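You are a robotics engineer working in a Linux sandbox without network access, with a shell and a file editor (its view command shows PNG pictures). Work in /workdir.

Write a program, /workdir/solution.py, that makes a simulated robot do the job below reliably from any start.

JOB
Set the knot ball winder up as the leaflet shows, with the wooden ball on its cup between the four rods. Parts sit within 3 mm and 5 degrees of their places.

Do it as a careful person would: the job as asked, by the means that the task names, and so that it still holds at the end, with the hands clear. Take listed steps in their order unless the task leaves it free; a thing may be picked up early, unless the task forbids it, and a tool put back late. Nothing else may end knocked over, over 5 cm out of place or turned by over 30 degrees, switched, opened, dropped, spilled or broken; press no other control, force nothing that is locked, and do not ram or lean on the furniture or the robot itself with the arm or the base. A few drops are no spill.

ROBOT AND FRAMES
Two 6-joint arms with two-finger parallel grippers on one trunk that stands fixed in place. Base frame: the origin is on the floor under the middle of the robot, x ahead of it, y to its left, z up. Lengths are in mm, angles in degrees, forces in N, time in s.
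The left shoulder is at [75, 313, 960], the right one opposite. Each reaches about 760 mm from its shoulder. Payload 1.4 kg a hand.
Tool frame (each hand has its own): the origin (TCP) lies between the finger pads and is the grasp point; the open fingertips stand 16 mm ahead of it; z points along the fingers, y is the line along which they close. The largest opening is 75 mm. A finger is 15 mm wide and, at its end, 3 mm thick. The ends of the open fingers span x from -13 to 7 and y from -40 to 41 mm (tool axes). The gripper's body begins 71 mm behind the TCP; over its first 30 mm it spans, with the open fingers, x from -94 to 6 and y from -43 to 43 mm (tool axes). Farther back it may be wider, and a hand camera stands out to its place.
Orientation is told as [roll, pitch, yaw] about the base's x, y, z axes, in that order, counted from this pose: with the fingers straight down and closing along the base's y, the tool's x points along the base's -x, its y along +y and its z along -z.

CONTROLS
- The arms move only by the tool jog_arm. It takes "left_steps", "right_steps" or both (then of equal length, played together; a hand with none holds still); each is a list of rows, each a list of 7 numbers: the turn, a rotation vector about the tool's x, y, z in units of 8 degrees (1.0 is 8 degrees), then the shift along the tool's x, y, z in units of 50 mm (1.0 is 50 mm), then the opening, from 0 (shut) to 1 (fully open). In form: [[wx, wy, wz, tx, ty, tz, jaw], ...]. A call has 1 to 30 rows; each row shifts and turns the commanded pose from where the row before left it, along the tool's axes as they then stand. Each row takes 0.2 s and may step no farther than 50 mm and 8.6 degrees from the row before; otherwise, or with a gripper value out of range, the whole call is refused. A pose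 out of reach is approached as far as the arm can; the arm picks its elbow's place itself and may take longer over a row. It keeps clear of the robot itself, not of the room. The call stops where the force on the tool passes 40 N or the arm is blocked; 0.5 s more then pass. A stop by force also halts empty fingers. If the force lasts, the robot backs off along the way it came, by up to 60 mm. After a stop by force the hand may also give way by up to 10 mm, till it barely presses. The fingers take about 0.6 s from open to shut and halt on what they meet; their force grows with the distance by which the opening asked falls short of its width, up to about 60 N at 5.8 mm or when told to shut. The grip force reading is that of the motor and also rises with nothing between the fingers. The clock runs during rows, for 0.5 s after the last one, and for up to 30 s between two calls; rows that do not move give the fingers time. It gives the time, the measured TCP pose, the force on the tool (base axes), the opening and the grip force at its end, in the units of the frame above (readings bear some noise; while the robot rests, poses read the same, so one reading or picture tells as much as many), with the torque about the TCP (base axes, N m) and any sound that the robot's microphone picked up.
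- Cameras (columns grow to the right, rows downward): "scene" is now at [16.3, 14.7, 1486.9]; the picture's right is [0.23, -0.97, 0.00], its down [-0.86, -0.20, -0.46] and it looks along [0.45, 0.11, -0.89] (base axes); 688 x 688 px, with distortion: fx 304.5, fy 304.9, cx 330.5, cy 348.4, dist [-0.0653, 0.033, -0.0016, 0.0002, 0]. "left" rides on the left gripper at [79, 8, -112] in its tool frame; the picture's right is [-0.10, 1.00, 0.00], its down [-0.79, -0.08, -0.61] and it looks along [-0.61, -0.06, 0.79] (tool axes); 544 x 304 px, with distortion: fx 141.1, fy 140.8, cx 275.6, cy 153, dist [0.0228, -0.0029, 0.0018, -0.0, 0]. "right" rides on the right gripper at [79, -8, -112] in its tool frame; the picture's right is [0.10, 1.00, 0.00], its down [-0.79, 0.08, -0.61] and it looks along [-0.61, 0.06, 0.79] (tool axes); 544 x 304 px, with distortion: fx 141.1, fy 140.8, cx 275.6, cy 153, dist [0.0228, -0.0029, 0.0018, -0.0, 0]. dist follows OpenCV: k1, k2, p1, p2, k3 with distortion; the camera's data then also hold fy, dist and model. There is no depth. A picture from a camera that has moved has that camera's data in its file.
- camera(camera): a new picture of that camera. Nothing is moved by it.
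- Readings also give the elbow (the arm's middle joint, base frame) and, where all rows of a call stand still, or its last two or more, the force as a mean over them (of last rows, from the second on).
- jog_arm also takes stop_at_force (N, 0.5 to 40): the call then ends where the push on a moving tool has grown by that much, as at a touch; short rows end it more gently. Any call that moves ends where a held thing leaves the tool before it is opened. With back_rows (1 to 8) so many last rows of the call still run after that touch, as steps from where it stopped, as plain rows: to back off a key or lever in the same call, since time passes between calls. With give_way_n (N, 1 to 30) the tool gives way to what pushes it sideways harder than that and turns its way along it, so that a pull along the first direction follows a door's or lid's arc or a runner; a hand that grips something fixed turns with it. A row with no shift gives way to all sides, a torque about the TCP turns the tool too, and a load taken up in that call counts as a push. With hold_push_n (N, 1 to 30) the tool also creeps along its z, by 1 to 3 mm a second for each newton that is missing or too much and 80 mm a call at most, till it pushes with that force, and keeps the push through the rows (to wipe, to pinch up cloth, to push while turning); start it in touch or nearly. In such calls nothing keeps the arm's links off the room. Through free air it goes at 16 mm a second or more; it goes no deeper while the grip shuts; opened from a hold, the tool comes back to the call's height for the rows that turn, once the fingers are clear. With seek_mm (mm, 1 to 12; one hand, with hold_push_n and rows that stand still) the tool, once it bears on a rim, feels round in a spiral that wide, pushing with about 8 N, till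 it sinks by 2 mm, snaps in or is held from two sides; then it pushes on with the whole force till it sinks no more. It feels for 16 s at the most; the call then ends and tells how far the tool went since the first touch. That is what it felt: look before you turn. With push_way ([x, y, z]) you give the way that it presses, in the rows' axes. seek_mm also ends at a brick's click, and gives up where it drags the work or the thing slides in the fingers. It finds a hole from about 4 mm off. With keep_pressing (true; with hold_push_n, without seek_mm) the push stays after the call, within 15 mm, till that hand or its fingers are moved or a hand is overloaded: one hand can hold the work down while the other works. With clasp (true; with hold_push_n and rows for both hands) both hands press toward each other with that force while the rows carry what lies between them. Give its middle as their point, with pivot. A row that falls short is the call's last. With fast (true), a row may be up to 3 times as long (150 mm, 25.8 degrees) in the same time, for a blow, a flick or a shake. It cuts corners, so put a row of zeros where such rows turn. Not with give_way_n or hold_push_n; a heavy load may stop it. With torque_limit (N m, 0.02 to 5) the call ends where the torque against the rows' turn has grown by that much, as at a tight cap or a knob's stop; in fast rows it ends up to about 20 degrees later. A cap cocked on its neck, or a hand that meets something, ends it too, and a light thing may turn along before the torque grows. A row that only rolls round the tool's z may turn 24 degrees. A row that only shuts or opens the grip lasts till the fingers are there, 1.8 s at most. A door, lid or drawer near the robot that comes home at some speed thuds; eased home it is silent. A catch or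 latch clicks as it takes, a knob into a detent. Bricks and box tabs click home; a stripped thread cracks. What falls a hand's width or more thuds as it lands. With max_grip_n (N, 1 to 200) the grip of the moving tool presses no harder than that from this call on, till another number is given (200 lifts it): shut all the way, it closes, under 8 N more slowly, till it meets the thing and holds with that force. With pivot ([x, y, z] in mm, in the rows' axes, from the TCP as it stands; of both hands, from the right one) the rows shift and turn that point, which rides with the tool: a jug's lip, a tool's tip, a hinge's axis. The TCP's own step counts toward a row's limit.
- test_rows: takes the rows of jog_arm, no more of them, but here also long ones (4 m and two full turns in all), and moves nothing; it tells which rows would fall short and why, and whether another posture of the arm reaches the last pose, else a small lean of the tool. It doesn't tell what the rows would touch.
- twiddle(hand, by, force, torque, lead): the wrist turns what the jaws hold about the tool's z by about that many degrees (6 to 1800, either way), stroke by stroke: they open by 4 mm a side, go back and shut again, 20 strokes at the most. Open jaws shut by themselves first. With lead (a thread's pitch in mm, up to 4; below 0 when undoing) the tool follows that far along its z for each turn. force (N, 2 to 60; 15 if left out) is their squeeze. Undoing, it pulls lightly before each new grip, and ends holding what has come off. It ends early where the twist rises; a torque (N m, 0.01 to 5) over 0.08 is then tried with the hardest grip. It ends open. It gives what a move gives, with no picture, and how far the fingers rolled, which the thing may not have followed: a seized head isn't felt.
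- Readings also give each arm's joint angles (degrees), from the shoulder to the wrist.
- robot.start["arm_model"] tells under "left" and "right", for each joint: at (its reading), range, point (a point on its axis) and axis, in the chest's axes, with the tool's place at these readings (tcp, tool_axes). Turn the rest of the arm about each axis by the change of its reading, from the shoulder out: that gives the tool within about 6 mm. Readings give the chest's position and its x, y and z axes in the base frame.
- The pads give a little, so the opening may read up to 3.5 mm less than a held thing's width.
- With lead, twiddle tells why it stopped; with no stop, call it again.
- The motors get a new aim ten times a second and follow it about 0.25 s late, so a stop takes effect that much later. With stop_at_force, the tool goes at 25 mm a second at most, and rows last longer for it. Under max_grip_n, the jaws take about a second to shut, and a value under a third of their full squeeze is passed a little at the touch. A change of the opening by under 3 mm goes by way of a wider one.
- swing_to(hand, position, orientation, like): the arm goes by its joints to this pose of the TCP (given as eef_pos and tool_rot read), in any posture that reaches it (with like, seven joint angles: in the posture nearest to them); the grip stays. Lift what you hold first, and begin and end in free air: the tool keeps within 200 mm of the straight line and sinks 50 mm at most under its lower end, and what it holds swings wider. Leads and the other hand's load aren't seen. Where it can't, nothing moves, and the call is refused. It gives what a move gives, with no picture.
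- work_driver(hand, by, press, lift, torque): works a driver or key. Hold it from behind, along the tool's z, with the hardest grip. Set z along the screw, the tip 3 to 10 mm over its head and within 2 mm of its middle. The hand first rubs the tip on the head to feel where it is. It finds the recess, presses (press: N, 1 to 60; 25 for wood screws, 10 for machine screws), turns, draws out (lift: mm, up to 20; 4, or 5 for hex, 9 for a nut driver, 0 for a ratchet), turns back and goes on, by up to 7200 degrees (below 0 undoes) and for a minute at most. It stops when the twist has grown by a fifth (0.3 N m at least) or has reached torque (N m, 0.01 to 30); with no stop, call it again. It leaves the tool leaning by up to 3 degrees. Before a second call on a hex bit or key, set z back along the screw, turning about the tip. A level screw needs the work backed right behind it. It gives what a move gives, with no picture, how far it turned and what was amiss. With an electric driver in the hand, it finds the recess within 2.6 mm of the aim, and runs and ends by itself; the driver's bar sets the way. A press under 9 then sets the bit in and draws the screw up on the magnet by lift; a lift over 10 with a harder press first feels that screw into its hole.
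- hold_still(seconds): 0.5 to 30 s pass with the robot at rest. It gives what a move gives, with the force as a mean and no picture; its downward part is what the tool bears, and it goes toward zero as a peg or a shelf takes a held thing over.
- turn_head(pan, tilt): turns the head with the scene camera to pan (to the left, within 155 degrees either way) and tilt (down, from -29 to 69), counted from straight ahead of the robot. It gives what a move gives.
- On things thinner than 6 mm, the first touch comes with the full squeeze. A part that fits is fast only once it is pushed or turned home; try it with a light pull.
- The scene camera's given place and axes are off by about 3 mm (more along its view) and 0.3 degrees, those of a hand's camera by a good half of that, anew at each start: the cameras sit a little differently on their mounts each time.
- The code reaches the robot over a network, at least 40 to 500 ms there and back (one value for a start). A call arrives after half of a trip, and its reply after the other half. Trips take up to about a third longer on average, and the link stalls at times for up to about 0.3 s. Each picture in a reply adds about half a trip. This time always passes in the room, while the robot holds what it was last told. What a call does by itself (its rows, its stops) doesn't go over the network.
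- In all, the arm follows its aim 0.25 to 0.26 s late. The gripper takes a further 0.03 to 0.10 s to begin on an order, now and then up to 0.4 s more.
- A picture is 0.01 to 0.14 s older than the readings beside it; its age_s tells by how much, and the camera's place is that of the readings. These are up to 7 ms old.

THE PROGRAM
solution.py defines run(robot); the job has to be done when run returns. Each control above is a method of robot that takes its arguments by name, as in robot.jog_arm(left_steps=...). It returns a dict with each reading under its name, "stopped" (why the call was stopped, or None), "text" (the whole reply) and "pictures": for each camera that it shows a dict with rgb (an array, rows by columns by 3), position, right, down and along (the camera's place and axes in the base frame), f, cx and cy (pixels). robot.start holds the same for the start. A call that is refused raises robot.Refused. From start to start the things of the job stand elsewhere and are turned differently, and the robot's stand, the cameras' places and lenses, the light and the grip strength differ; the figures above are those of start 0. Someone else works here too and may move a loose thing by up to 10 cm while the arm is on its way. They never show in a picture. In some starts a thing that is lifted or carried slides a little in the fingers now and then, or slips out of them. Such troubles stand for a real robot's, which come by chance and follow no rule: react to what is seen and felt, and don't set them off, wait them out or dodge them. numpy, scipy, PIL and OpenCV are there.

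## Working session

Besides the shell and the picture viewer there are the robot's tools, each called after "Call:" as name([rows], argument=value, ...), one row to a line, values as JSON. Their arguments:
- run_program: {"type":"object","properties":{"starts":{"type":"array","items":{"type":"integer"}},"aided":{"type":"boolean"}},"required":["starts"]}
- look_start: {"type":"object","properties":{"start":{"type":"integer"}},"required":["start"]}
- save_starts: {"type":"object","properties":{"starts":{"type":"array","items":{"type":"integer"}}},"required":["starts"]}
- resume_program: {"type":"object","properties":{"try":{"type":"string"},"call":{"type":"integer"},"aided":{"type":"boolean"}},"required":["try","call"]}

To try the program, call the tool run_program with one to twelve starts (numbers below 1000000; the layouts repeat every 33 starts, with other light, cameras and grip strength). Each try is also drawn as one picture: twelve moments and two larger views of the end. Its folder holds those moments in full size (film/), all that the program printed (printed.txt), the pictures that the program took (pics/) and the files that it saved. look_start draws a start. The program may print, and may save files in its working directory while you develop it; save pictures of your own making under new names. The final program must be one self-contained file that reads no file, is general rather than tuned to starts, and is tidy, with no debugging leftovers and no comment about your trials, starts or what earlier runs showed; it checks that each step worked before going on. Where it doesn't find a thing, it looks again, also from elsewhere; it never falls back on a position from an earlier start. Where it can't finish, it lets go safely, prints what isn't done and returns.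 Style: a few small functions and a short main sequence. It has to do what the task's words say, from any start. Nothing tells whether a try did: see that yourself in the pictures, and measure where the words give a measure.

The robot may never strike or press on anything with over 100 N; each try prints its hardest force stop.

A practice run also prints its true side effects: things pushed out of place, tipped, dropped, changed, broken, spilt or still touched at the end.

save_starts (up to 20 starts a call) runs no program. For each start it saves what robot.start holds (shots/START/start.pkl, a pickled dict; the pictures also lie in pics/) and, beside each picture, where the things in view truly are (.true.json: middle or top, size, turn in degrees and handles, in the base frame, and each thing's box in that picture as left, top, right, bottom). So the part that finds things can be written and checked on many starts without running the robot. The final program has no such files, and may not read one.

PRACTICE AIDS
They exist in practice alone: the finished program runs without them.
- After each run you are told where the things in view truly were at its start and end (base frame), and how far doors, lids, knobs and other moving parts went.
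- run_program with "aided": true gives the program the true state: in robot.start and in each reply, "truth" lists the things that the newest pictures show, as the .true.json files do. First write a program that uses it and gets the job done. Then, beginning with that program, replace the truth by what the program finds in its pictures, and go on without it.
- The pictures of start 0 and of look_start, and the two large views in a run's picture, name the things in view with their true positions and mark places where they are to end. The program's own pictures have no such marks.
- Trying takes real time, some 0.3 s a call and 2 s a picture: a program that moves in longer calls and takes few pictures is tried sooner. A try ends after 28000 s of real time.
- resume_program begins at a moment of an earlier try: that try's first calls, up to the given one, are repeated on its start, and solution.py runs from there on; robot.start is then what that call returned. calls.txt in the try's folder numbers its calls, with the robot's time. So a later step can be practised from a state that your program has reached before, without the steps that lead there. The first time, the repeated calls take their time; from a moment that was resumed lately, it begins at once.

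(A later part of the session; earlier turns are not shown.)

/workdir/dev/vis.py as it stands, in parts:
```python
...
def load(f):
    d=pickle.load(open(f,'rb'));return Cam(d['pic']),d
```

```bash
cd /workdir; cat dev/job.py
```

```text
from core import *
from arm import *
from survey import *
import dbg  #D

WALLS = 465.0
STEPS = [(POST, -PEG * UP), (BALL, 44 * UP), *[(ROD, hole - PEG * UP) for hole in INNER], (KEEPER, (SHOULDER - PEG) * UP)]
TRIALS = [(0, 0), (0.7, 0), (-1.2, 0), (2, 0), (0, 1.2), (0, -1.2), (-2.5, 0), (3.5, 0),
          (0, 0), (1.5, 1.5), (-1.5, -1.5), (1.5, -1.5), (-1.5, 1.5), (-4, 0), (5, 0), (0, 0)]


class Bench:
    """What is known about the things on the table."""

    def __init__(self, robot):
        self.robot = robot
        self.arms = [Arm(robot, "left"), Arm(robot, "right")]
        self.base = None
        self.loose = {}
        self.stock = list(range(4))
        self.placed = []

    def things(self):
        rods = [(ROD, self.loose[BLOCK] @ pose(SLOTS[i])) for i in self.stock if BLOCK in self.loose]
        return [*self.loose.items(), *rods, *self.placed]

    def stocked_outline(self, eye):
        rods = [shifted(standing_rod_outline, eye, SLOTS[i]) if i in self.stock else ring(SLOTS[i] * [1, 1, 0], 4.45, 10, 1)
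                for i in range(4)]
        return np.vstack([block_outline(eye), *rods])

    def room(self, points, but=None):
        """The least gap between the points and everything but the thing at this pose."""
        gaps = [kind.distance(T, points) for kind, T in [(BASE, self.base), *self.things()]
                if but is None or np.linalg.norm((T - but)[:3, 3]) > 0.1]
        return min(*gaps, WALLS - np.abs(points[..., 1]).max(), points[..., 2].min() - TABLE_Z + 6)


def survey(bench):
    """Finds the base and the loose things with the scene camera."""
    for arm in bench.arms:
        arm.park()
    view = View(bench.robot.camera(camera="scene")["pictures"]["scene"])
    area, leaflet = free_table(view)
    bench.loose = {} if leaflet is None else {LEAFLET: leaflet}
    if bench.base is None:
        found = search(view, BASE, area)
        bench.base = upright(found.T, BASE_TOP)
    area &= np.abs(place(np.linalg.inv(bench.base), GRID)[..., :2]).max(2) > 60
    done = [kind for kind, _ in bench.placed]
    for kind in (BLOCK, KEEPER, POST, REST, BALL):
        if kind not in done:
            found = search(view, kind, area, bench.stocked_outline if kind is BLOCK else None)
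            if found is not None and found.share > 0.25:
                bench.loose[kind] = upright(found.T, kind.level)
            if kind is BLOCK and kind in bench.loose:
                area &= (np.abs(place(np.linalg.inv(found.T), GRID)[..., :2]) > [66, 42]).any(2)
            dbg.seen(bench, view, kind, found)  #D


def upright(T, z=None):
    yaw = np.degrees(np.arctan2(T[1, 0] - T[0, 1], T[0, 0] + T[1, 1]))
    return pose([T[0, 3], T[1, 3], T[2, 3] if z is None else z], turn([0, 0, yaw]))


def solids(things):
    return [place(T, shell) for kind, T in things if kind is not LEAFLET for shell in kind.shells]


def look(bench, arm, held=()):
    """A picture from the hand, with the arm's error corrected from the base in it."""
    view = arm.look()
    view.good = arm.calibrate(view.without(solids([*held, *bench.things()])), bench.base)
    view.T = arm.T @ view.mount
    return view


def toward(bench, view, T):
    """The view, less the things that stand nearer than T."""
    def distance(P):
        return np.linalg.norm((P[:3, 3] - view.eye)[:2])
    return view.without(solids([(kind, P) for kind, P in bench.things() if distance(P) < distance(T) - 5]))


def calibrate(bench, arm):
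    """Looks at the base from several sides till the arm's error is known."""
    middle, good = bench.base[:3, 3], 0
    heading = arm.heading(middle)
    ahead = turn([0, 0, heading])[:, 0]
    back = max(0, np.linalg.norm((middle - arm.points[0])[:2]) - 500)
    for out, up, tilt, aside in [(0, 160, 25, 0), (20, 145, 35, 20), (20, 145, 22, -20), (-30, 150, 30, 0), (0, 170, 20, 10)]:
        arm.move(pose(middle + (out - back) * ahead + up * UP, leaning(heading + aside, tilt)), pace=40)
        good += look(bench, arm).good
        if good == 3:
            arm.calibrated = True
            return
    raise Trouble(f"the {arm.hand} camera doesn't find the base")


def tool_at(kind, T, R):
    return pose(place(T, kind.grip[0] * UP) - R @ PAD, R)


def stances(bench, arm, kind, T, tilt, headings, opening):
    """Costs of holding the thing at T from these headings."""
    points, costs = hand_points(opening), []
    for heading in headings:
        room = bench.room(place(tool_at(kind, T, leaning(heading, tilt)), points), but=T)
        costs.append(((heading - arm.heading(T[:3, 3])) / 35) ** 2 + (max(0, 12 - room) / 4) ** 2)
    return np.array(costs)


def plan(bench, kind, starts, goal):
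    """The arm, the thing and the tool's turn at its place and at the goal that leave most room."""
    options, asides = [], np.arange(-75, 76, 7.5 if kind is KEEPER else 15)
    for arm in bench.arms:
        for tilt in range(15, 56, 5):
            ends = arm.heading(goal[:3, 3]) + asides
            if kind is not KEEPER:
                put = stances(bench, arm, kind, goal, tilt, ends, kind.grip[1] + 10)
            for start in starts:
                begins = arm.heading(start[:3, 3]) + asides
                if kind is KEEPER:
                    twist = turn_of(goal[:3, :3] @ start[:3, :3].T)[2]
                    ends = ends[len(ends) // 2] + (begins + twist - ends[len(ends) // 2] + 45) % 90 - 45
                    put = stances(bench, arm, kind, goal, tilt, ends, kind.grip[1] + 10)
                pick = stances(bench, arm, kind, start, tilt, begins, kind.grip[1] + 20)
                far = max(np.linalg.norm((T[:3, 3] - arm.points[0])[:2]) for T in (start, goal))
                cost = ((tilt - 25) / 12) ** 2 + (far / 300) ** 2
                if far < 500 + 4.2 * tilt:
                    pairs = zip(range(len(asides)), range(len(asides))) if kind is KEEPER else np.ndindex(len(asides), len(asides))
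                    options += [(cost + pick[i] + put[j], arm, start, tilt, begins[i], ends[j]) for i, j in pairs]
    known = {}
    for cost, arm, start, tilt, begin, end in sorted(options, key=lambda option: option[0]):
        for T, heading in ((start, begin), (goal, end)):
            key = (arm, id(T), tilt, heading)
            if key not in known:
                known[key] = reaches(arm, tool_at(kind, T, leaning(heading, tilt)), kind.grip[0] + 145)
            if not known[key]:
                break
        else:
            print(f"  plan {kind.name} {arm.hand} cost {cost:.1f} tilt {tilt} aside {begin - arm.heading(start[:3, 3]):.0f} {end - arm.heading(goal[:3, 3]):.0f}", start[:3, 3])  #D
            return arm, start, leaning(begin, tilt), leaning(end, tilt)
    raise Trouble(f"no hand can carry the {kind.name} to its place")


def reaches(arm, T, height):
    """Whether the arm can take this pose, and rise from it to that height over the table, with some to spare."""
    q, T = arm.zero, moved(T, 12 * unit((T[:3, 3] - arm.points[0]) * [1, 1, 0]))
    for z in (T[2, 3], max(CLEAR_Z, TABLE_Z + height)):
        q = arm.joints_for(moved(T, [0, 0, z - T[2, 3]]), q)
        if q is None:
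            return False
    return True


def locate(bench, arm, kind, cov):
    """Corrects the place of a loose thing from a hand picture; gives the covariance that is left."""
    view, T = look(bench, arm), bench.loose[kind]
    cov = cov + spread(1.5, 1.5, 0.5, 0.2, 0.2, 0.5)
    if kind is BLOCK:
        found = kind.fit(view, T, cov, outline=bench.stocked_outline)
    else:
        found = kind.fit(toward(bench, view, T), T, cov)
    dbg.located(bench, view, kind, T, found)  #D
    if found.share < 0.3:
        raise Trouble(f"the {kind.name} isn't where it was")
    bench.loose[kind] = upright(found.T)
    return found.cov


class Load:
    """A thing in a hand: its pose in the tool's frame, kept up to date from the hand's camera."""

    def __init__(self, bench, arm, kind, T):
        self.bench, self.arm, self.kind = bench, arm, kind
        self.held, self.cov = np.linalg.inv(arm.T) @ T, np.zeros((6, 6))

    @property
    def T(self):
        return self.arm.T @ self.held

    def tool(self, T):
        return T @ np.linalg.inv(self.held)

    def move(self, *targets, pace=25.0):
        self.arm.move(*map(self.tool, targets), pace=pace)

    def view(self):
        view = look(self.bench, self.arm, [(self.kind, self.T)])
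        if abs(self.arm.width + 1.5 - self.kind.grip[1]) > 4:
            raise Trouble(f"the {self.kind.name} isn't in the hand")
        return toward(self.bench, view, self.T)

    def fit(self, view, held, cov, slack, draws):
        """The best pose in the hand near the given one; covariances are in the tool's axes."""
        tool = self.arm.T
        axes = np.kron(np.eye(2), tool[:3, :3])
        found = self.kind.fit(view, tool @ held, axes @ cov @ axes.T + about(tool @ held, tool, *slack), draws)
        found.held, found.cov = np.linalg.inv(tool) @ found.T, axes.T @ found.cov @ axes
        return found

    def watch(self, slack):
        """Follows the thing in the hand. A slide counts only if it shows against a second background too."""
        view = self.view()
        found = self.fit(view, self.held, self.cov, slack, 600)
        slid = self.fit(view, self.held, self.cov, SLIDE, 4000)
        dbg.watched(self, view, found, slid)  #D
        if slid.score > found.score + 0.08 * slid.count:
            self.arm.move(moved(self.arm.T, [0, 0, 15]), pace=8)
            view = self.view()
            found = self.fit(view, self.held, self.cov, slack, 600)
            slid = self.fit(view, slid.held, slid.cov, NEXT_LOOK, 600)
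            dbg.watched(self, view, found, slid)  #D
            if slid.score > found.score + 0.08 * slid.count:
                print("  SLID", step_to(self.held, slid.held))  #D
                found = slid
        if found.share > 0.25:
            self.held, self.cov = found.held, found.cov

    def touches(self, z):
        """Corrects the pose in the hand from the height at which the thing bears on something."""
        axes = np.kron(np.eye(2), self.arm.T[:3, :3])
        cov = axes @ self.cov @ axes.T + about(self.T, self.arm.T, 0.3, 0.1, 0.3, 0.1, 0.1, 0.1)
        gain = cov[2] / (cov[2, 2] + 0.5 ** 2)
        self.held = np.linalg.inv(self.arm.T) @ moved(self.T, gain * (z - self.T[2, 3]))
        self.cov = axes.T @ (cov - np.outer(gain, cov[2])) @ axes


FIRST_LOOK, NEXT_LOOK, SLIDE = (1.2, 2, 1, 1, 1, 1), (0.3, 0.3, 0.3, 0.2, 0.2, 0.2), (5, 1, 6, 1, 6, 1.5)


def pick_up(bench, arm, kind, start, R):
    """Goes down to the thing in stages, looking at each, then grips and lifts it."""
    source = BLOCK if kind is ROD else kind
    within = np.linalg.inv(bench.loose[source]) @ start
    arm.opening = kind.grip[1] + 20
    grasp = tool_at(kind, start, R)
    arm.move(moved(grasp, [0, 0, max(CLEAR_Z - grasp[2, 3], 60)]), pace=40)
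    cov = spread(8, 8, 5 if kind is BALL else 1, 0.3, 0.3, 3)
    for rise in (60, 25, 0):
        cov = locate(bench, arm, source, cov)
        grasp = tool_at(kind, bench.loose[source] @ within, R)
        if arm.T[2, 3] > grasp[2, 3] + rise + 10:
            arm.move(moved(grasp, [0, 0, rise + 10]), moved(grasp, [0, 0, rise]), pace=20 if rise else 8)
    locate(bench, arm, source, cov)
    start = bench.loose[source] @ within
    arm.settle(tool_at(kind, start, R), PAD, 1.5)
    arm.grip(0)
    load = Load(bench, arm, kind, start)
    print(f"  #{bench.robot.n} gripped {arm.width}", load.held[:3, 3])  #D
    if kind is ROD:
        bench.stock.remove(np.linalg.norm(SLOTS - within[:3, 3], axis=1).argmin())
    else:
        del bench.loose[kind]
    arm.move(*[moved(arm.T, [0, 0, z]) for z in (5, 10, 15, 20, 25, 35, 50 if kind is ROD else 35)])
    load.watch(FIRST_LOOK)
    return load


def carry(load, goal):
    """Takes the thing to this pose by the lowest way that is clear."""
    bench, start = load.bench, load.T
    points = np.vstack([*load.kind.shells, place(np.linalg.inv(load.held), hand_points(load.kind.grip[1]))])
    for z in np.arange(max(start[2, 3], goal[2, 3]), TABLE_Z + 180, 10):
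        ends = [upright(T, z) for T in (start, goal)]
        if bench.room(np.array([place(T, points) for T in line(*ends, 10, 5)[1:-1]])) > 12:
            break
    print(f"  carry at {z:.0f}")  #D
    load.move(*ends, goal)


def press(load):
    """Pushes lightly down for as long as the thing sinks; gives the height at which it stops."""
    for _ in range(6):
        z = load.T[2, 3]
        load.arm.move(moved(load.arm.T, [0, 0, -6]), pace=3)
        print("    press", load.T[2, 3] - z, load.arm.force)  #D
        if load.T[2, 3] > z - 1.5:
            break
    return load.T[2, 3]


def insert(load, goal, depth):
    """Tries round the goal till the pegs go into their holes, then pushes the thing home."""
    entry = goal[2, 3] + depth
    for x, y in TRIALS:
        ahead = unit(load.arm.T[:3, 2] * [1, 1, 0])
        aim = moved(goal, x * ahead + y * np.cross(UP, ahead) + depth * UP)
        load.move(moved(aim, [0, 0, 10]), moved(aim, [0, 0, 4.5]), pace=6)
        load.watch(NEXT_LOOK)
        load.arm.settle(load.tool(moved(aim, [0, 0, 3.5])), load.held[:3, 3], 1.0)
        load.move(moved(aim, [0, 0, -6]), pace=2.5)
        print(f"  #{load.bench.robot.n} peck {x:.1f} {y:.1f}", step_to(moved(goal, [0, 0, depth]), load.T), load.arm.force)  #D
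        if load.T[2, 3] < entry - 2 and press(load) < goal[2, 3] + 4:
            print("  home", step_to(goal, load.T))  #D
            return
        load.watch(NEXT_LOOK)
        if abs(load.T[2, 3] - entry) < 6:
            load.touches(entry - 0.3)
        load.arm.move(moved(load.arm.T, [0, 0, entry + 8 - load.T[2, 3]]), pace=6)
    raise Trouble(f"the {load.kind.name} doesn't go in")


def seat(load, goal):
    """Lowers the ball till the cup bears it."""
    load.arm.settle(load.tool(moved(goal, [0, 0, 7])), load.held[:3, 3], 1.5)
    load.move(moved(goal, [0, 0, -3]), pace=2.5)
    print("  seat", step_to(goal, load.T), load.arm.force)  #D


def let_go(load):
    arm = load.arm
    arm.move(arm.T)
    arm.grip(load.kind.grip[1] + (20 if load.kind in (POST, BALL) else 10))
    arm.rise(arm.T[2, 3] + 35, pace=8)


def do_step(bench, kind, offset):
    goal = bench.base @ pose(offset)
    survey(bench)
    source = BLOCK if kind is ROD else kind
    if source not in bench.loose:
        raise Trouble(f"the {source.name} isn't to be seen")
    starts = [T for k, T in bench.things()[:len(bench.loose) + len(bench.stock)] if k is kind]
    arm, start, at_start, at_goal = plan(bench, kind, starts, goal)
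    load = pick_up(bench, arm, kind, start, at_start)
    aim = upright(pose(goal[:3, 3], at_goal @ load.held[:3, :3]))
    if kind is KEEPER:
        aim = goal @ pose(R=turn([0, 0, 90 * round(turn_of(goal[:3, :3].T @ aim[:3, :3])[2] / 90)]))
    outward = 3 * unit(offset * [1, 1, 0])
    carry(load, moved(aim, outward + UP * {BALL: 20, ROD: 125}.get(kind, 35)))
    load.watch(NEXT_LOOK)
    if kind is ROD:
        load.move(moved(aim, outward + UP * 35), pace=15)
    if kind is BALL:
        seat(load, aim)
    else:
        insert(load, aim, PEG)
    let_go(load)
    bench.placed.append((kind, aim))
    dbg.inspect(bench, look(bench, arm))  #D


def run(robot):
    bench = Bench(robot)
    robot.turn_head(pan=0, tilt=58)
    survey(bench)
    for arm in bench.arms:
        calibrate(bench, arm)
        arm.park()
    for kind, offset in STEPS:
        for attempt in range(3):
            try:
                print("STEP", kind.name)  #D
                do_step(bench, kind, offset)
                break
            except Trouble as trouble:
                print("TROUBLE", trouble)
                for arm in bench.arms:
                    if arm.opening == 0:
                        return
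    for arm in bench.arms:
        arm.park()
```

```bash
cd /workdir; cat dev/harness.py dev/dbg.py dev/rp.py dev/ov.py dev/show.py; dev/lg 017_start3 4 130
```

```text
import pickle,sys,contextlib,traceback,numpy as np,cv2,time
np.set_printoptions(precision=1,suppress=True,linewidth=200)
STD=('t:','left_','right_','chest','head','left joints','right joints','taken','stops so far')
class Rec:
    """records calls; hides nothing"""
    def __init__(s,robot):
        s._r=robot;s.start=robot.start;s.Refused=robot.Refused;s.log=[('start',{},slim(robot.start))];s.n=0;s.truth=robot.start.get('truth')
    def __getattr__(s,name):
        def call(**kw):
            s.n+=1
            try: r=getattr(s._r,name)(**kw)
            except s.Refused as e:
                s.log.append((name,kw,('refused',str(e))));print(f'  #{s.n} REFUSED',name,e);raise
            s.log.append((name,kw,slim(r)))
            for c,p in r.get('pictures',{}).items(): cv2.imwrite(f'p{s.n:03d}_{c}.png',p['rgb'][...,::-1])
            if r.get('truth') is not None:s.truth=r['truth']
            x=[l for l in r['text'].split('\n') if not l.startswith(STD)]
            if x:print(f'  #{s.n} {name}:',' | '.join(x)[:600])
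            return r
        return call
def slim(r):
    r=dict(r);r['pictures']={c:{k:v for k,v in p.items() if k!='rgb'} for c,p in r.get('pictures',{}).items()};return r
def launch(fn,robot):
    R=Rec(robot);t=time.time();c=time.process_time()
    with open('out.txt','w',buffering=1) as f, contextlib.redirect_stdout(f):
        try: fn(R)
        except Exception: traceback.print_exc(file=f);err=traceback.format_exc()[-150:]
        else: err=''
    pickle.dump(R.log,open('log.pkl','wb'));print(f'real {time.time()-t:.0f}s cpu {time.process_time()-c:.0f}s',err)
class End(BaseException):pass
class Replay:
    """plays a logged try back, for offline work on the perception"""
    class Refused(Exception):pass
    def __init__(s,d):
        s.d=d;s.log=pickle.load(open(d+'/log.pkl','rb'));s.n=0;s.start=s.full(0);s.truth=s.start.get('truth')
    def full(s,i):
        r=dict(s.log[i][2]);r['pictures']={c:dict(p,rgb=cv2.imread(f'{s.d}/p{i:03d}_{c}.png' if i else f'{s.d}/pics/000_{c}.png')[...,::-1].copy()) for c,p in r['pictures'].items()};return r
    def __getattr__(s,name):
        def call(**kw):
            s.n+=1
            if s.n>=len(s.log) or s.log[s.n][0]!=name: raise End(f'diverged at {s.n}: {name}')
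            if isinstance(s.log[s.n][2],tuple): raise s.Refused(s.log[s.n][2][1])
            r=s.full(s.n)
            if r.get('truth') is not None:s.truth=r['truth']
            return r
        return call
def truth(robot,name): return [t for t in robot.truth if t['name']==name]
from core import *
import pickle,copy,os
N={'rod':'winding rod','ball':'wooden ball','keeper':'keeper plate'}
MID={'rod':58,'cup post':21,'ball':0,'keeper':13,'rod block':-11,'ball rest':6}
OFF=np.zeros(3)
def true(robot,kind,T):
    if not getattr(robot,'truth',None):return ''
    p=place(T,MID[kind.name]*UP);c=[t for t in robot.truth if t['name']==N.get(kind.name,kind.name)]
    if not c:return '-'
    t=min(c,key=lambda t:np.linalg.norm(p-t['centre']));return f"err {p-t['centre']-OFF} tilt {t.get('tilt')}"
def keep(robot,view,name,items):
    """saves an overlay"""
    import ov
    try: cv2.imwrite(f'o{robot.n:03d}_{name}.jpg',ov.draw(view,items,sc=4))
    except Exception as e: pass
def seen(b,view,kind,f):
    OFF[:2]=(b.base[:2,3]-[-5,15]+25)%50-25
    print(f'   #{b.robot.n} scene {kind.name}',None if f is None else f'{f.share:.2f} {f.colour:.2f} {true(b.robot,kind,f.T)}')
def located(b,view,kind,T,f):
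    print(f'   #{b.robot.n} locate {kind.name} {f.share:.2f}/{f.count}',step_to(T,f.T),true(b.robot,kind,f.T))
    keep(b.robot,view,'loc',[(b.stocked_outline if kind is BLOCK else kind.outline,f.T)])
def watched(l,view,f,s):
    print(f'   #{l.bench.robot.n} held {l.kind.name} w{l.arm.width} {f.share:.2f}/{f.count}',step_to(l.T,f.T),f'slid {s.score-f.score:.1f}',step_to(l.T,s.T) if s.score>f.score+1 else '',true(l.bench.robot,l.kind,f.T))
    keep(l.bench.robot,view,'held',[(l.kind.outline,f.T)])
def inspect(b,view):
    o=[]
    for k,T in b.placed:
        ol=standing_rod_outline if k is ROD else k.outline
        import job;f=k.fit(job.toward(b,view,T),T,spread(1.5,1.5,2,1,1,1),500,ol);o.append((ol,f.T));print(f'   #{b.robot.n} inspect {k.name} {f.share:.2f}/{f.count}',step_to(T,f.T),true(b.robot,k,T))
    keep(b.robot,view,'insp',o)
"""replay a run offline with the current code; stops where the calls diverge"""
import sys;sys.path.insert(0,'/workdir/dev')
import harness,job,dbg,os,pickle,contextlib,io
def replay(d,stop=None,quiet=True):
    d=os.path.abspath(d);r=harness.Replay(d)
    if stop:r.log=r.log[:stop+1]
    os.makedirs('/tmp/rp',exist_ok=True);cwd=os.getcwd();os.chdir('/tmp/rp')
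    try:
        with contextlib.redirect_stdout(io.StringIO() if quiet else sys.stdout): job.run(r)
    except harness.End as e: print(e)
    os.chdir(cwd);return r
if __name__=='__main__': replay(sys.argv[1],int(sys.argv[2]) if len(sys.argv)>2 else None,False)
import sys;sys.path.insert(0,'/workdir/dev')
from core import *
import json,pickle
def pic(f):
    P=json.load(open(f[:-4]+'.json'));P['rgb']=cv2.imread(f)[...,::-1].copy();return View(P)
def draw(v,items,box=None,sc=5):
    U=[traced(v,o,T)[0] for o,T in items]
    if box is None:
        a=np.vstack(U);box=[int(max(0,a[:,0].min()-12)),int(max(0,a[:,1].min()-12)),int(a[:,0].max()+12),int(a[:,1].max()+12)]
    im=cv2.resize(v.rgb[box[1]:box[3],box[0]:box[2],::-1].astype('u1'),None,fx=sc,fy=sc,interpolation=cv2.INTER_CUBIC)
    for uv,c in zip(U,[(0,255,0),(255,0,255),(255,255,0)]*9):
        for p in (uv-box[:2]+.5)*sc-.5: cv2.circle(im,(int(p[0]*8),int(p[1]*8)),9,c,-1,cv2.LINE_AA,3)
    return im
def sheet(T,cols,out='/tmp/a.png'):
    h=max(t.shape[0] for t in T);w=max(t.shape[1] for t in T)
    T=[cv2.copyMakeBorder(t,0,h-t.shape[0],0,w-t.shape[1],0) for t in T]
    while len(T)%cols:T.append(T[0]*0)
    cv2.imwrite(out,np.vstack([np.hstack(T[i:i+cols]) for i in range(0,len(T),cols)]))
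import sys,pickle,cv2,numpy as np
# show.py out scale cols crop(x0,y0,x1,y1|-) files...
out,sc,cols,crop=sys.argv[1],float(sys.argv[2]),int(sys.argv[3]),sys.argv[4]
T=[]
for f in sys.argv[5:]:
    im=pickle.load(open(f,'rb'))['pic']['rgb'][...,::-1] if f.endswith('pkl') else cv2.imread(f)
    if crop!='-':
        x0,y0,x1,y1=map(int,crop.split(','));im=im[y0:y1,x0:x1]
    im=cv2.resize(np.ascontiguousarray(im),None,fx=sc,fy=sc,interpolation=cv2.INTER_CUBIC)
    cv2.putText(im,f.split('/')[-1][:-4],(5,18),0,.6,(0,255,0),2);T.append(im)
h=max(t.shape[0] for t in T);w=max(t.shape[1] for t in T)
T=[cv2.copyMakeBorder(t,0,h-t.shape[0],0,w-t.shape[1],0) for t in T]
while len(T)%cols:T.append(T[0]*0)
cv2.imwrite(out,np.vstack([np.hstack(T[i:i+cols]) for i in range(0,len(T),cols)]))
== /workdir/runs/017_start3/out.txt
 #4 scene rod block 0.65 0.46 err [-0.3 0.8 -0.3] tilt 0
 #4 scene keeper 0.68 0.49 err [0.9 0.6 0 ] tilt 0
 #4 scene cup post 0.70 0.22 err [1. 1.4 0. ] tilt 0
 #4 scene ball rest 0.54 0.45 err [0.4 -1.2 0.1] tilt 0
 #4 scene ball 0.38 0.45 err [5.1 6.5 0 ] tilt 0
STEP cup post
 #19 scene rod block 0.65 0.46 err [-0.3 0.8 -0.4] tilt 0
 #19 scene keeper 0.66 0.50 err [0.8 0.6 0 ] tilt 0
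 #19 scene cup post 0.72 0.22 err [0.9 1.5 0. ] tilt 0
 #19 scene ball rest 0.50 0.45 err [0.3 -1. 0.1] tilt 0
 #19 scene ball 0.36 0.45 err [5.6 6.4 0 ] tilt 0
 plan cup post left cost 2.3 tilt 25 aside 0 0 [340.4 139.4 740. ]
 #21 locate cup post 0.70/50 [-1.9 -0.6 -0.1 0.1 0.1 0 ] err [-1.1 0.9 -0.1] tilt 0
 #23 locate cup post 0.70/50 [0.4 -0.3 0. 0. 0. 0 ] err [-0.7 0.6 -0.1] tilt 0
 #25 locate cup post 0.09/50 [-0.4 -0.7 0.1 0. 0 0. ] err [31.9 -82.1 13. ] tilt 79
TROUBLE the cup post isn't where it was
STEP cup post
 #28 scene rod block 0.64 0.46 err [-0.2 0.8 -0.5] tilt 0
 #28 scene keeper 0.67 0.50 err [0.9 0.6 0 ] tilt 0
 #28 scene cup post 0.33 0.16 err [-3.4 -20.2 13. ] tilt 79
 #28 scene ball rest 0.53 0.45 err [0.5 -1.6 0.1] tilt 0
 #28 scene ball 0.40 0.46 err [5. 6.6 0 ] tilt 0
 plan cup post left cost 2.3 tilt 25 aside 0 0 [303.1 199.7 740. ]
 #30 locate cup post 0.23/50 [3.2 15.9 0 0. 0 0. ] err [-0.2 -4.2 13. ] tilt 79
TROUBLE the cup post isn't where it was
STEP cup post
 #32 scene rod block 0.65 0.46 err [-0.2 0.8 -0.5] tilt 0
 #32 scene keeper 0.67 0.50 err [0.8 0.6 0 ] tilt 0
 #32 scene cup post 0.32 0.16 err [-3.4 -20.2 13. ] tilt 79
 #32 scene ball rest 0.53 0.45 err [0.5 -1.4 0.1] tilt 0
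 #32 scene ball 0.34 0.45 err [6. 5. 0] tilt 0
 plan cup post left cost 2.3 tilt 25 aside 0 0 [303.2 199.7 740. ]
 #34 locate cup post 0.23/50 [1.9 18.3 -0.1 0 0 0. ] err [-1.5 -1.9 12.9] tilt 79
TROUBLE the cup post isn't where it was
STEP ball
 #36 scene rod block 0.65 0.46 err [-0.1 0.8 -0.5] tilt 0
 #36 scene keeper 0.68 0.50 err [0.8 0.6 0 ] tilt 0
 #36 scene cup post 0.32 0.17 err [-3.2 -19.9 13. ] tilt 79
 #36 scene ball rest 0.53 0.45 err [0.5 -1.4 0.1] tilt 0
 #36 scene ball 0.39 0.45 err [3.7 7. -0.1] tilt 0
 plan ball right cost 3.1 tilt 25 aside 0 0 [524.3 -52.2 759. ]
 #38 locate ball 0.76/36 [-2.6 -6.6 -4.7 0 0. 0 ] err [1.1 0.4 -4.7] tilt 0
 #40 locate ball 0.77/36 [0.6 0. 2.5 0 0. 0 ] err [1.7 0.4 -2.3] tilt 0
 #42 locate ball 0.89/36 [0.3 0.6 1.1 0 0. 0 ] err [2.1 1. -1.2] tilt 0
 #44 locate ball 0.81/36 [-0.1 0.6 0.3 0 0. 0. ] err [2. 1.6 -0.8] tilt 0
 #46 gripped 36.4 [-2.2 1.3 4.7]
 #48 held ball w36.4 0.98/21 [1. -1.5 0.3 0. 0. 0 ] slid -0.6 err [2.4 1.7 -1.6] tilt 1
 carry at 826
 #50 held ball w36.4 0.85/21 [0.1 0. 0.2 0. 0. 0. ] slid -0.5 err [0.7 0.8 -0.3] tilt 1
 seat [0.5 -1. -3.3 0. 0.1 -0.2] [-3. -3.8 0.7]
 #58 inspect ball 0.34/36 [0.5 -0.7 0. 0. 0 0. ] err [-2. -23. 25.] tilt 69
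STEP rod
 #61 scene rod block 0.65 0.46 err [-0.3 0.8 -0.5] tilt 0
 #61 scene keeper 0.68 0.50 err [0.9 0.6 0 ] tilt 0
 #61 scene cup post 0.34 0.16 err [-3.4 -20. 13. ] tilt 79
 #61 scene ball rest 0.52 0.45 err [0.3 -1.2 0.1] tilt 0
 plan rod left cost 3.8 tilt 20 aside 0 0 [450.9 177.5 747. ]
 #63 locate rod block 0.58/281 [0.2 -0.4 -0.9 -0.2 -0.3 0.2] err [-0.1 0.3 -0.9] tilt 0
 #64 locate rod block 0.58/282 [0.1 0.1 0.1 -0.1 -0.2 0. ] err [0 0.4 -0.8] tilt 0
 #66 locate rod block 0.59/257 [-0.2 0. 0.4 -0.2 0 -0.1] err [-0.3 0.4 -0.4] tilt 0
 #68 locate rod block 0.58/235 [-0.3 0.2 0.2 -0.2 0. 0.1] err [-0.5 0.7 -0.2] tilt 0
 #69 gripped 10.7 [27.5 0.6 90.3]
 #71 held rod w10.6 0.61/52 [-0.6 1.6 -0.7 -0.1 0.4 0. ] slid 0.0 err [-1.7 1.6 2. ] tilt 0
 carry at 872
 #73 held rod w10.6 0.71/52 [-0.1 -0.7 0.1 -0.2 0 0 ] slid 1.1 [0.7 -1.5 -2.5 0.9 1. -0.1] err [-0.1 2.4 2.5] tilt 1
 #76 held rod w10.6 0.49/22 [0.2 -0.1 -0.2 -0.1 0 0 ] slid 2.2 [1.1 -2.9 -2.7 -0.4 1.3 0.4] err [-0.1 1.6 1. ] tilt 1
 #78 held rod w10.6 0.47/21 [-0.2 -0.1 0. 0. 0 0 ] slid 2.8 [-0.3 -2.3 -2.3 -0.1 1.8 0.5] err [-0.6 2.2 1.9] tilt 2
 SLID [-0.5 -2. 2.6 1. 1.3 -0.9]
 #83 peck 0.0 0.0 [0.8 -2.4 -0.4 -0.3 -0.1 -0.1] [2.4 -2.9 4.5]
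 #84 held rod w10.6 0.63/19 [1.1 -0.8 -1. 0. 0. 0. ] slid 3.7 [1.6 -1.7 -2.7 0.7 1.4 0.3] err [2.4 -2.1 -1.5] tilt 2
 #86 held rod w10.6 0.69/24 [-1.5 1.1 -1.1 1.2 1.5 0.1] slid 0.5 err [1.3 -0.9 -1.6] tilt 2
 #89 held rod w10.6 0.53/20 [0.1 -0.2 -0.5 0.2 0.2 0. ] slid 0.1 err [2.2 -1.8 -2.2] tilt 3
 #95 peck 0.7 0.0 [-1.6 1.3 -2.2 0.3 0.5 0.1] [2.3 -1.8 4.9]
 #97 held rod w10.6 0.67/18 [-0.1 0.1 -0.6 0.4 0.5 0.1] slid 0.8 err [2.9 -2.3 -2.6] tilt 4
 #100 held rod w10.6 0.63/21 [0.9 -0.9 -0.1 -0.6 -0.5 0 ] slid 0.9 err [1.3 -1.6 -0.6] tilt 3
 #102 peck -1.2 0.0 [-1.3 0.4 -1. 0. 0.1 0.1] [0.1 -0.4 4. ]
 #103 held rod w10.6 0.62/20 [0.4 -0.6 -0.1 -0.4 -0.3 0. ] slid 1.7 [2.2 -2.8 -0.8 -1.3 -1. 0. ] err [2. -1.4 -1.2] tilt 2
 #106 held rod w10.6 0.64/21 [0.5 -0.2 -0.1 -0.3 -0.3 -0.1] slid 1.2 [1.6 -1.2 -1.2 -0.7 -0.6 0 ] err [1.4 -0.9 -0.9] tilt 2
 #107 peck 2.0 0.0 [1.6 -0.5 -0.9 -0.2 -0.1 0.2] [-0.5 0.2 2.7]
 #108 held rod w10.6 0.64/20 [0.3 -0.7 -0.1 -0.3 -0.3 0. ] slid 1.7 [3.6 -4.2 -1. -2.1 -1.9 0. ] err [1.5 -0.9 -0.6] tilt 2
 #110 held rod w10.6 0.68/23 [0. -0.3 -0.1 -0.2 -0.1 0. ] slid 1.5 [3.8 -3.8 -0.9 -2.1 -2.1 0 ] err [1. -0.9 -0.3] tilt 2
 #113 held rod w10.6 0.66/21 [0.3 -0.8 -0.2 -0.4 -0.3 0.1] slid 3.3 [-2.6 1.2 -3.2 2. 2.7 0 ] err [2.2 -0.8 -0.9] tilt 2
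 #115 held rod w10.6 0.72/24 [0.2 0. -0.1 -0.1 -0.1 0 ] slid -2.0 err [1.3 -0.8 -1.3] tilt 2
 #121 peck 0.0 1.2 [1. -0.1 -1.6 -0.1 -0.2 0. ] [-2.4 2.4 3. ]
 #122 held rod w10.6 0.57/21 [-0.1 0.3 -0.1 0.1 0. 0. ] slid -0.3 err [0.7 -0.9 -1.3] tilt 2
 #125 held rod w10.6 0.63/23 [0. -0.2 0 -0.1 -0.1 0. ] slid 1.0 [1.1 -1.3 -0.2 -1.1 -1.1 0 ] err [0.8 -0.4 -0.2] tilt 2
 #127 peck 0.0 -1.2 [-0.2 -1.2 -6.4 -0.1 -0.1 0.1] [-1.8 1.9 -1. ]
 home [-0.8 -1.8 -0.4 -0.1 0.1 0.2]
 #134 inspect ball 0.26/36 [-1.1 -1.2 0.7 0. 0 0. ] err [-2. -23. 25.] tilt 69
 #134 inspect rod 0.64/32 [-0.1 -0.1 -0.3 -0.1 -0.1 0 ] err [0. 0. 0.] tilt 0
STEP rod
 #137 scene rod block 0.70 0.49 err [0 0.8 -0.7] tilt 0
 #137 scene keeper 0.67 0.50 err [0.8 0.6 0 ] tilt 0
 #137 scene cup post 0.35 0.17 err [-2. -18.9 13. ] tilt 79
 #137 scene ball rest 0.52 0.45 err [0.5 -1.4 0. ] tilt 0
 plan rod left cost 7.3 tilt 35 aside 0 45 [473.8 219.9 747. ]
 #139 locate rod block 0.60/218 [-0.4 -0.4 0 -0.2 -0.2 0.1] err [-0.4 0.4 0 ] tilt 0
 #140 locate rod block 0.58/218 [0 -0.1 -0.2 -0.1 -0.1 0 ] err [-0.4 0.3 -0.2] tilt 0
 #142 locate rod block 0.57/233 [-0.3 0.6 0.3 -0.1 -0.1 0. ] err [-0.7 0.9 0.1] tilt 0
 #144 locate rod block 0.61/219 [-0.5 0.2 0.6 0 -0.1 0.2] err [-1.2 1.2 0.8] tilt 0
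 #147 gripped 10.6 [50.8 0.1 79. ]
 #149 held rod w10.6 0.56/49 [1.1 1.3 0.4 0.2 -0.3 0 ] slid 1.9 [1.7 1.2 -0.3 0.6 1.1 -0.1] err [-0.5 1.3 0.8] tilt 0
 carry at 872
 #151 held rod w10.6 0.56/49 [0.2 0 0 0.1 -0.1 0. ] slid 2.5 [-0.3 0.1 0.1 0.1 1.9 -0.2] err [-0.5 1.3 0.6] tilt 1
 #154 held rod w10.6 0.72/36 [0 0.1 -0.1 0. 0. 0 ] slid 6.0 [-0.8 0.1 -0.2 -0.7 3.9 0.1] err [-1.3 1. 0.8] tilt 1
 #156 held rod w10.6 0.62/42 [-0.1 0.3 -0.1 0.1 0. 0 ] slid 3.3 [-0.3 0.2 -0.6 -0.6 4. 0.2] err [-1.5 0.8 0.6] tilt 2
 SLID [0.6 0.3 0.4 0 4. -0.1]
 #162 peck 0.0 0.0 [-0.4 0.7 -6.3 0.1 0.4 0.1] [-0.3 -0.6 -0.7]
 home [-1.2 -1. -0.2 0.1 0.3 -0.1]
 #169 inspect ball 0.35/36 [-0.9 -0.3 -0.6 0. 0 0. ] err [25. -29. 25.] tilt 90
 #169 inspect rod 0.70/42 [0.5 0.6 0.9 0.4 0.2 0 ] err [0. 0. 0.] tilt 0
 #169 inspect rod 0.56/43 [-0.2 0.4 -0.2 -0.1 0. 0. ] err [0 0. 0.] tilt 0
STEP rod
 #172 scene rod block 0.72 0.46 err [0 0.9 -0.6] tilt 0
 #172 scene keeper 0.67 0.50 err [0.8 0.6 0 ] tilt 0
 #172 scene cup post 0.33 0.16 err [-5.9 -21.4 12.9] tilt 79
 #172 scene ball rest 0.54 0.45 err [0.4 -1.2 0.1] tilt 0
 plan rod left cost 8.1 tilt 30 aside 0 -60 [493.5 155. 747. ]
 #174 locate rod block 0.68/166 [-0.2 -0.5 -0.6 0 -0.2 0.2] err [-0.2 0.4 -0.6] tilt 0
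 #175 locate rod block 0.67/166 [0. 0. -0.1 0 -0.1 0. ] err [-0.2 0.4 -0.7] tilt 0
 #177 locate rod block 0.69/171 [-0.5 0.1 0.5 0 -0.1 0.1] err [-0.7 0.5 -0.2] tilt 0
 #179 locate rod block 0.65/161 [-0.2 0.4 0.2 0. -0.1 0 ] err [-0.9 0.9 0 ] tilt 0
 #180 gripped 10.7 [44.2 1.3 82.8]
 #182 held rod w10.6 0.67/51 [-1.3 -0.1 -1.2 0 0.4 0. ] slid 1.5 [1.3 -1.1 -3.5 0.1 1. 0.1] err [-1.1 1.5 2.3] tilt 0
 carry at 882
 #184 held rod w10.6 0.54/53 [-0.1 -0.3 -0.2 -0.1 0.1 0 ] slid 2.1 [-1.4 -2. -2.7 1.7 0.6 0.4] err [-0.4 1.4 1.3] tilt 0
 #187 held rod w10.6 0.68/25 [-0.1 -0.3 -0.3 0 0. 0 ] slid 0.2 err [0.1 1.2 0.7] tilt 0
 #188 peck 0.0 0.0 [0.4 -1.7 0.6 0.1 0. 0.1] [0.3 -0.3 4.8]
 #189 held rod w10.6 0.66/20 [0.1 0.1 0.1 0.1 0 0 ] slid 1.9 [-0.3 1.6 -2.5 3.4 -0.4 0.2] err [0.4 0.7 1.3] tilt 1
 #191 held rod w10.6 0.69/25 [0.1 0.1 0.2 0.1 0 0 ] slid 1.2 [-0.7 0.5 -3. 3.5 -0.3 0.2] err [-0.6 1.5 1.6] tilt 1
 #194 held rod w10.6 0.63/30 [-0.1 -0.5 -0.2 -0.2 0 0 ] slid 2.7 [3.2 9.8 -1.4 8.3 -2.7 -0.7] err [0.5 1.1 1. ] tilt 1
 #197 peck 0.7 0.0 [-0.3 -1.2 0.7 0.2 0. 0.2] [2.6 -0.8 6. ]
 #198 held rod w10.6 0.72/21 [0. -0.3 -0.3 0 0. 0 ] slid 0.5 err [-0.2 0 1. ] tilt 1
 #201 held rod w10.6 0.74/23 [0 0. -0.1 0. 0. 0 ] slid 1.0 err [0.1 0.1 -0.3] tilt 1
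 #207 peck -1.2 0.0 [-0.5 0.7 -7.8 0. 0.1 -0.1] [-5. 0.9 -1.2]
 home [-1.8 -1.2 -0.4 0. 0.1 -0.2]
 #213 inspect ball 0.30/23 [1.1 0.8 -1.4 0. 0 0. ] err [25. -29. 25.] tilt 90
 #213 inspect rod 0.89/24 [0. -0.1 -0.1 0.2 -0.2 0. ] err [0. 0. 0.] tilt 0
 #213 inspect rod 0.71/52 [-0.4 0.2 -0.2 0. 0.1 0 ] err [0 0. 0.] tilt 0
 #213 inspect rod 0.80/32 [-0.5 0.1 -0.1 -0.1 -0.1 0 ] err [0. 0 0.] tilt 0
STEP rod
 #216 scene rod block 0.83 0.46 err [-0.2 0.8 -0.2] tilt 0
 #216 scene keeper 0.66 0.50 err [0.8 0.6 0 ] tilt 0
 #216 scene cup post 0.33 0.16 err [-6.4 -21.7 12.9] tilt 79
 #216 scene ball rest 0.57 0.46 err [0.5 -1. 0. ] tilt 0
 plan rod left cost 5.8 tilt 35 aside 0 0 [516. 197.4 747. ]
 #218 locate rod block 0.64/101 [-0.5 -0.8 -0.6 -0.1 -0.2 0.2] err [-0.6 0. -0.6] tilt 0
 #219 locate rod block 0.61/101 [0 0. 0 -0.1 0 0.1] err [-0.7 0.1 -0.6] tilt 0
 #221 locate rod block 0.70/126 [0.4 0.5 0.2 0 -0.1 -0.3] err [-0.3 0.6 -0.4] tilt 0
 #223 locate rod block 0.75/128 [-0.9 1. 0.9 0 0. 0. ] err [-1.2 1.6 0.5] tilt 0
 #227 gripped 10.7 [47.9 0.6 78.1]
 #229 held rod w10.7 0.67/50 [1.1 1.3 0.6 0.1 -0.1 0. ] slid -0.0 err [-0.3 1.9 1. ] tilt 0
 carry at 872
 #231 held rod w10.7 0.60/49 [-0.6 -0.4 -0.2 0 0.2 0 ] slid 3.6 [-1.2 -0.2 -0.2 1.4 1.8 -0.1] err [-0.3 1.1 0.4] tilt 1
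 #234 held rod w10.7 0.69/48 [0 -0.7 0.2 -0.3 0.1 0 ] slid 3.3 [0.1 -1.1 0.2 0.8 1.5 0.1] err [-0.2 0.7 0.1] tilt 1
 #239 peck 0.0 0.0 [-0.3 -0.4 -7.2 0.3 0.2 0.1] [0.7 -0.7 0. ]
 home [-0.9 -1.8 0. 0.3 0.3 0 ]
 #245 inspect ball 0.27/27 [0.2 0.6 -0.9 0 0 0 ] err [7. -238. 47.] tilt 107
 #245 inspect rod 0.55/24 [0 0 0.2 0. -0.1 0. ] err [0. 0. 0.] tilt 0
 #245 inspect rod 0.61/41 [0 -0.1 -0.2 0 0. 0 ] err [0 0. 0.] tilt 0
 #245 inspect rod 0.62/37 [0. -0.2 -0.4 -0.2 0 0. ] err [0. 0 0.] tilt 0
 #245 inspect rod 0.62/52 [-0.2 -0.4 0.3 -0.4 -0.3 0 ] err [0 0 0.] tilt 0
STEP keeper
 #248 scene rod block 0.87 0.42 err [-0.3 0.8 0. ] tilt 0
 #248 scene keeper 0.67 0.49 err [0.8 0.7 0 ] tilt 0
 #248 scene cup post 0.33 0.19 err [-6.4 -21.2 12.9] tilt 79
 #248 scene ball rest 0.55 0.47 err [0.4 -1. 0. ] tilt 0
 plan keeper left cost 7.5 tilt 25 aside -8 -3 [529.3 70.6 740. ]
 #250 locate keeper 0.74/92 [-0.4 -1.2 -0.9 0 0. 0.1] err [0.4 -0.5 -0.9] tilt 0
 #252 locate keeper 0.69/92 [0.9 -0.8 -0.8 0 0 0.1] err [1.3 -1.2 -1.7] tilt 0
 #254 locate keeper 0.61/92 [0.4 -0.2 -0.3 0. 0. 0.1] err [1.7 -1.4 -2. ] tilt 0
 #256 locate keeper 0.64/86 [0.8 -0.1 0.1 0. -0.2 0 ] err [2.5 -1.6 -1.8] tilt 0
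 #257 gripped 14.6 [9.7 0. 29.8]
 #259 held keeper w14.6 0.67/75 [0.8 0.9 -0.1 -0.2 -0.7 -0.3] slid 1.5 [1.6 0.3 -0.7 -0.7 -1.6 -0.3] err [2.5 -1.2 -2. ] tilt 0
 carry at 883
 #261 held keeper w14.6 0.61/73 [-0.1 0.1 -0.1 -0.1 0 0 ] slid 0.3 err [1.4 -1.3 -1.6] tilt 1
 #263 held keeper w14.6 0.61/71 [0 -0.2 0.2 -0.1 -0.1 0. ] slid 1.8 [0.3 -0.5 0.1 -0.8 -1.1 0.3] err [1.6 -1.2 -2.3] tilt 1
 #266 peck 0.0 0.0 [3. -3.4 -1.8 -0.4 -0.7 0.1] [-0.4 -0.4 2. ]
 #267 held keeper w14.6 0.67/68 [-0.2 0.1 -0.3 -0.1 0 0.1] slid 1.1 [0.3 -0.4 -0.7 -1. -0.8 0.3] err [2. -1.6 -1.9] tilt 0
 #270 held keeper w14.6 0.64/70 [0.2 -0.3 0.1 -0.1 -0.1 0. ] slid 1.1 [1.6 -1.5 -1.1 -1. -1. 0.4] err [0.9 -0.4 -1.9] tilt 1
 #273 peck 0.7 0.0 [1.1 -0.4 -6.4 0.2 0 0.1] [-1.7 1. -0.5]
 home [6.9 -5.5 -0.7 -0.6 -1.1 0.2]
 #280 inspect ball 0.27/26 [-1.2 1.8 -1.2 0. 0 0. ] err [7. -238. 47.] tilt 107
 #280 inspect rod 0.00/0 [0. 0. 0. 0. 0. 0.] err [0. 0. 0.] tilt 0
 #280 inspect rod 0.56/52 [-0.1 -0.1 -0.5 -0.2 -0.1 0 ] err [0 0. 0.] tilt 0
 #280 inspect rod 0.54/52 [0. 0.2 -0.2 -0.3 0.1 0 ] err [0. 0 0.] tilt 0
 #280 inspect rod 0.58/52 [0 0.1 -0.2 -0.3 -0.1 0 ] err [0 0 0.] tilt 0
 #280 inspect keeper 0.51/78 [0.5 -0.3 -0.9 -0.3 0.5 0.6] err [0. 0. 0.] tilt 0
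```

```bash
cd /workdir/runs/017_start3; ls | head -20; cat calls.txt | sed -n 18,30p | cut -c1-200; python3 ../../dev/show.py /tmp/a.png 1.5 2 - p021_left.png p023_left.png p025_left.png p030_left.png; cat printed.txt | head; python3 - <<'E'
import pickle
L=pickle.load(open('log.pkl','rb'))
for i in range(19,29):
    n,kw,r=L[i]
    t=[x for x in (r.get('truth') or []) if x['name']=='cup post']
    print(i,n,r.get('t'),r.get('left_eef_pos'),r.get('left_width'),t[0]['centre'] if t else None,t[0].get('tilt') if t else None, r.get('left_contact_force'))
E
```

```text
calls.txt
film
film.png
log.pkl
o021_loc.jpg
o023_loc.jpg
o025_loc.jpg
o030_loc.jpg
o034_loc.jpg
o038_loc.jpg
o040_loc.jpg
o042_loc.jpg
o044_loc.jpg
o048_held.jpg
o050_held.jpg
o058_insp.jpg
o063_loc.jpg
o064_loc.jpg
o066_loc.jpg
o068_loc.jpg
18 39.1 s jog_arm
19 39.4 s camera
20 47.6 s jog_arm
21 47.9 s camera
22 50.0 s jog_arm
23 50.3 s camera
24 52.1 s jog_arm
25 52.4 s camera
26 54.5 s jog_arm
27 56.9 s jog_arm
28 57.1 s camera
29 65.2 s jog_arm
30 65.5 s camera
real 415s cpu 96s 
19 camera None None None [337.0, 136.0, 761.0] 0 None
20 jog_arm 47.6 [336.0, 131.0, 906.4] 42.0 [337.0, 136.0, 761.0] 0 [-1.5, 1.3, -1.1]
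21 camera None None None [337.0, 136.0, 761.0] 0 None
22 jog_arm 50.0 [335.7, 128.1, 846.7] 42.0 [337.0, 136.0, 761.0] 0 [-1.7, 1.8, 0.1]
23 camera None None None [337.0, 136.0, 761.0] 0 None
24 jog_arm 52.1 [335.6, 128.3, 811.5] 42.0 [304.0, 218.0, 748.0] 79 [-0.6, 0.3, 1.7]
25 camera None None None [304.0, 218.0, 748.0] 79 None
26 jog_arm 54.5 [336.9, 129.1, 908.7] 42.0 [304.0, 218.0, 748.0] 79 [0.3, -0.3, -0.9]
27 jog_arm 56.9 [253.6, 290.4, 1045.0] 42.0 [304.0, 218.0, 748.0] 79 [-1.2, -2.2, -1.6]
28 camera None None None [304.0, 218.0, 748.0] 79 None
```

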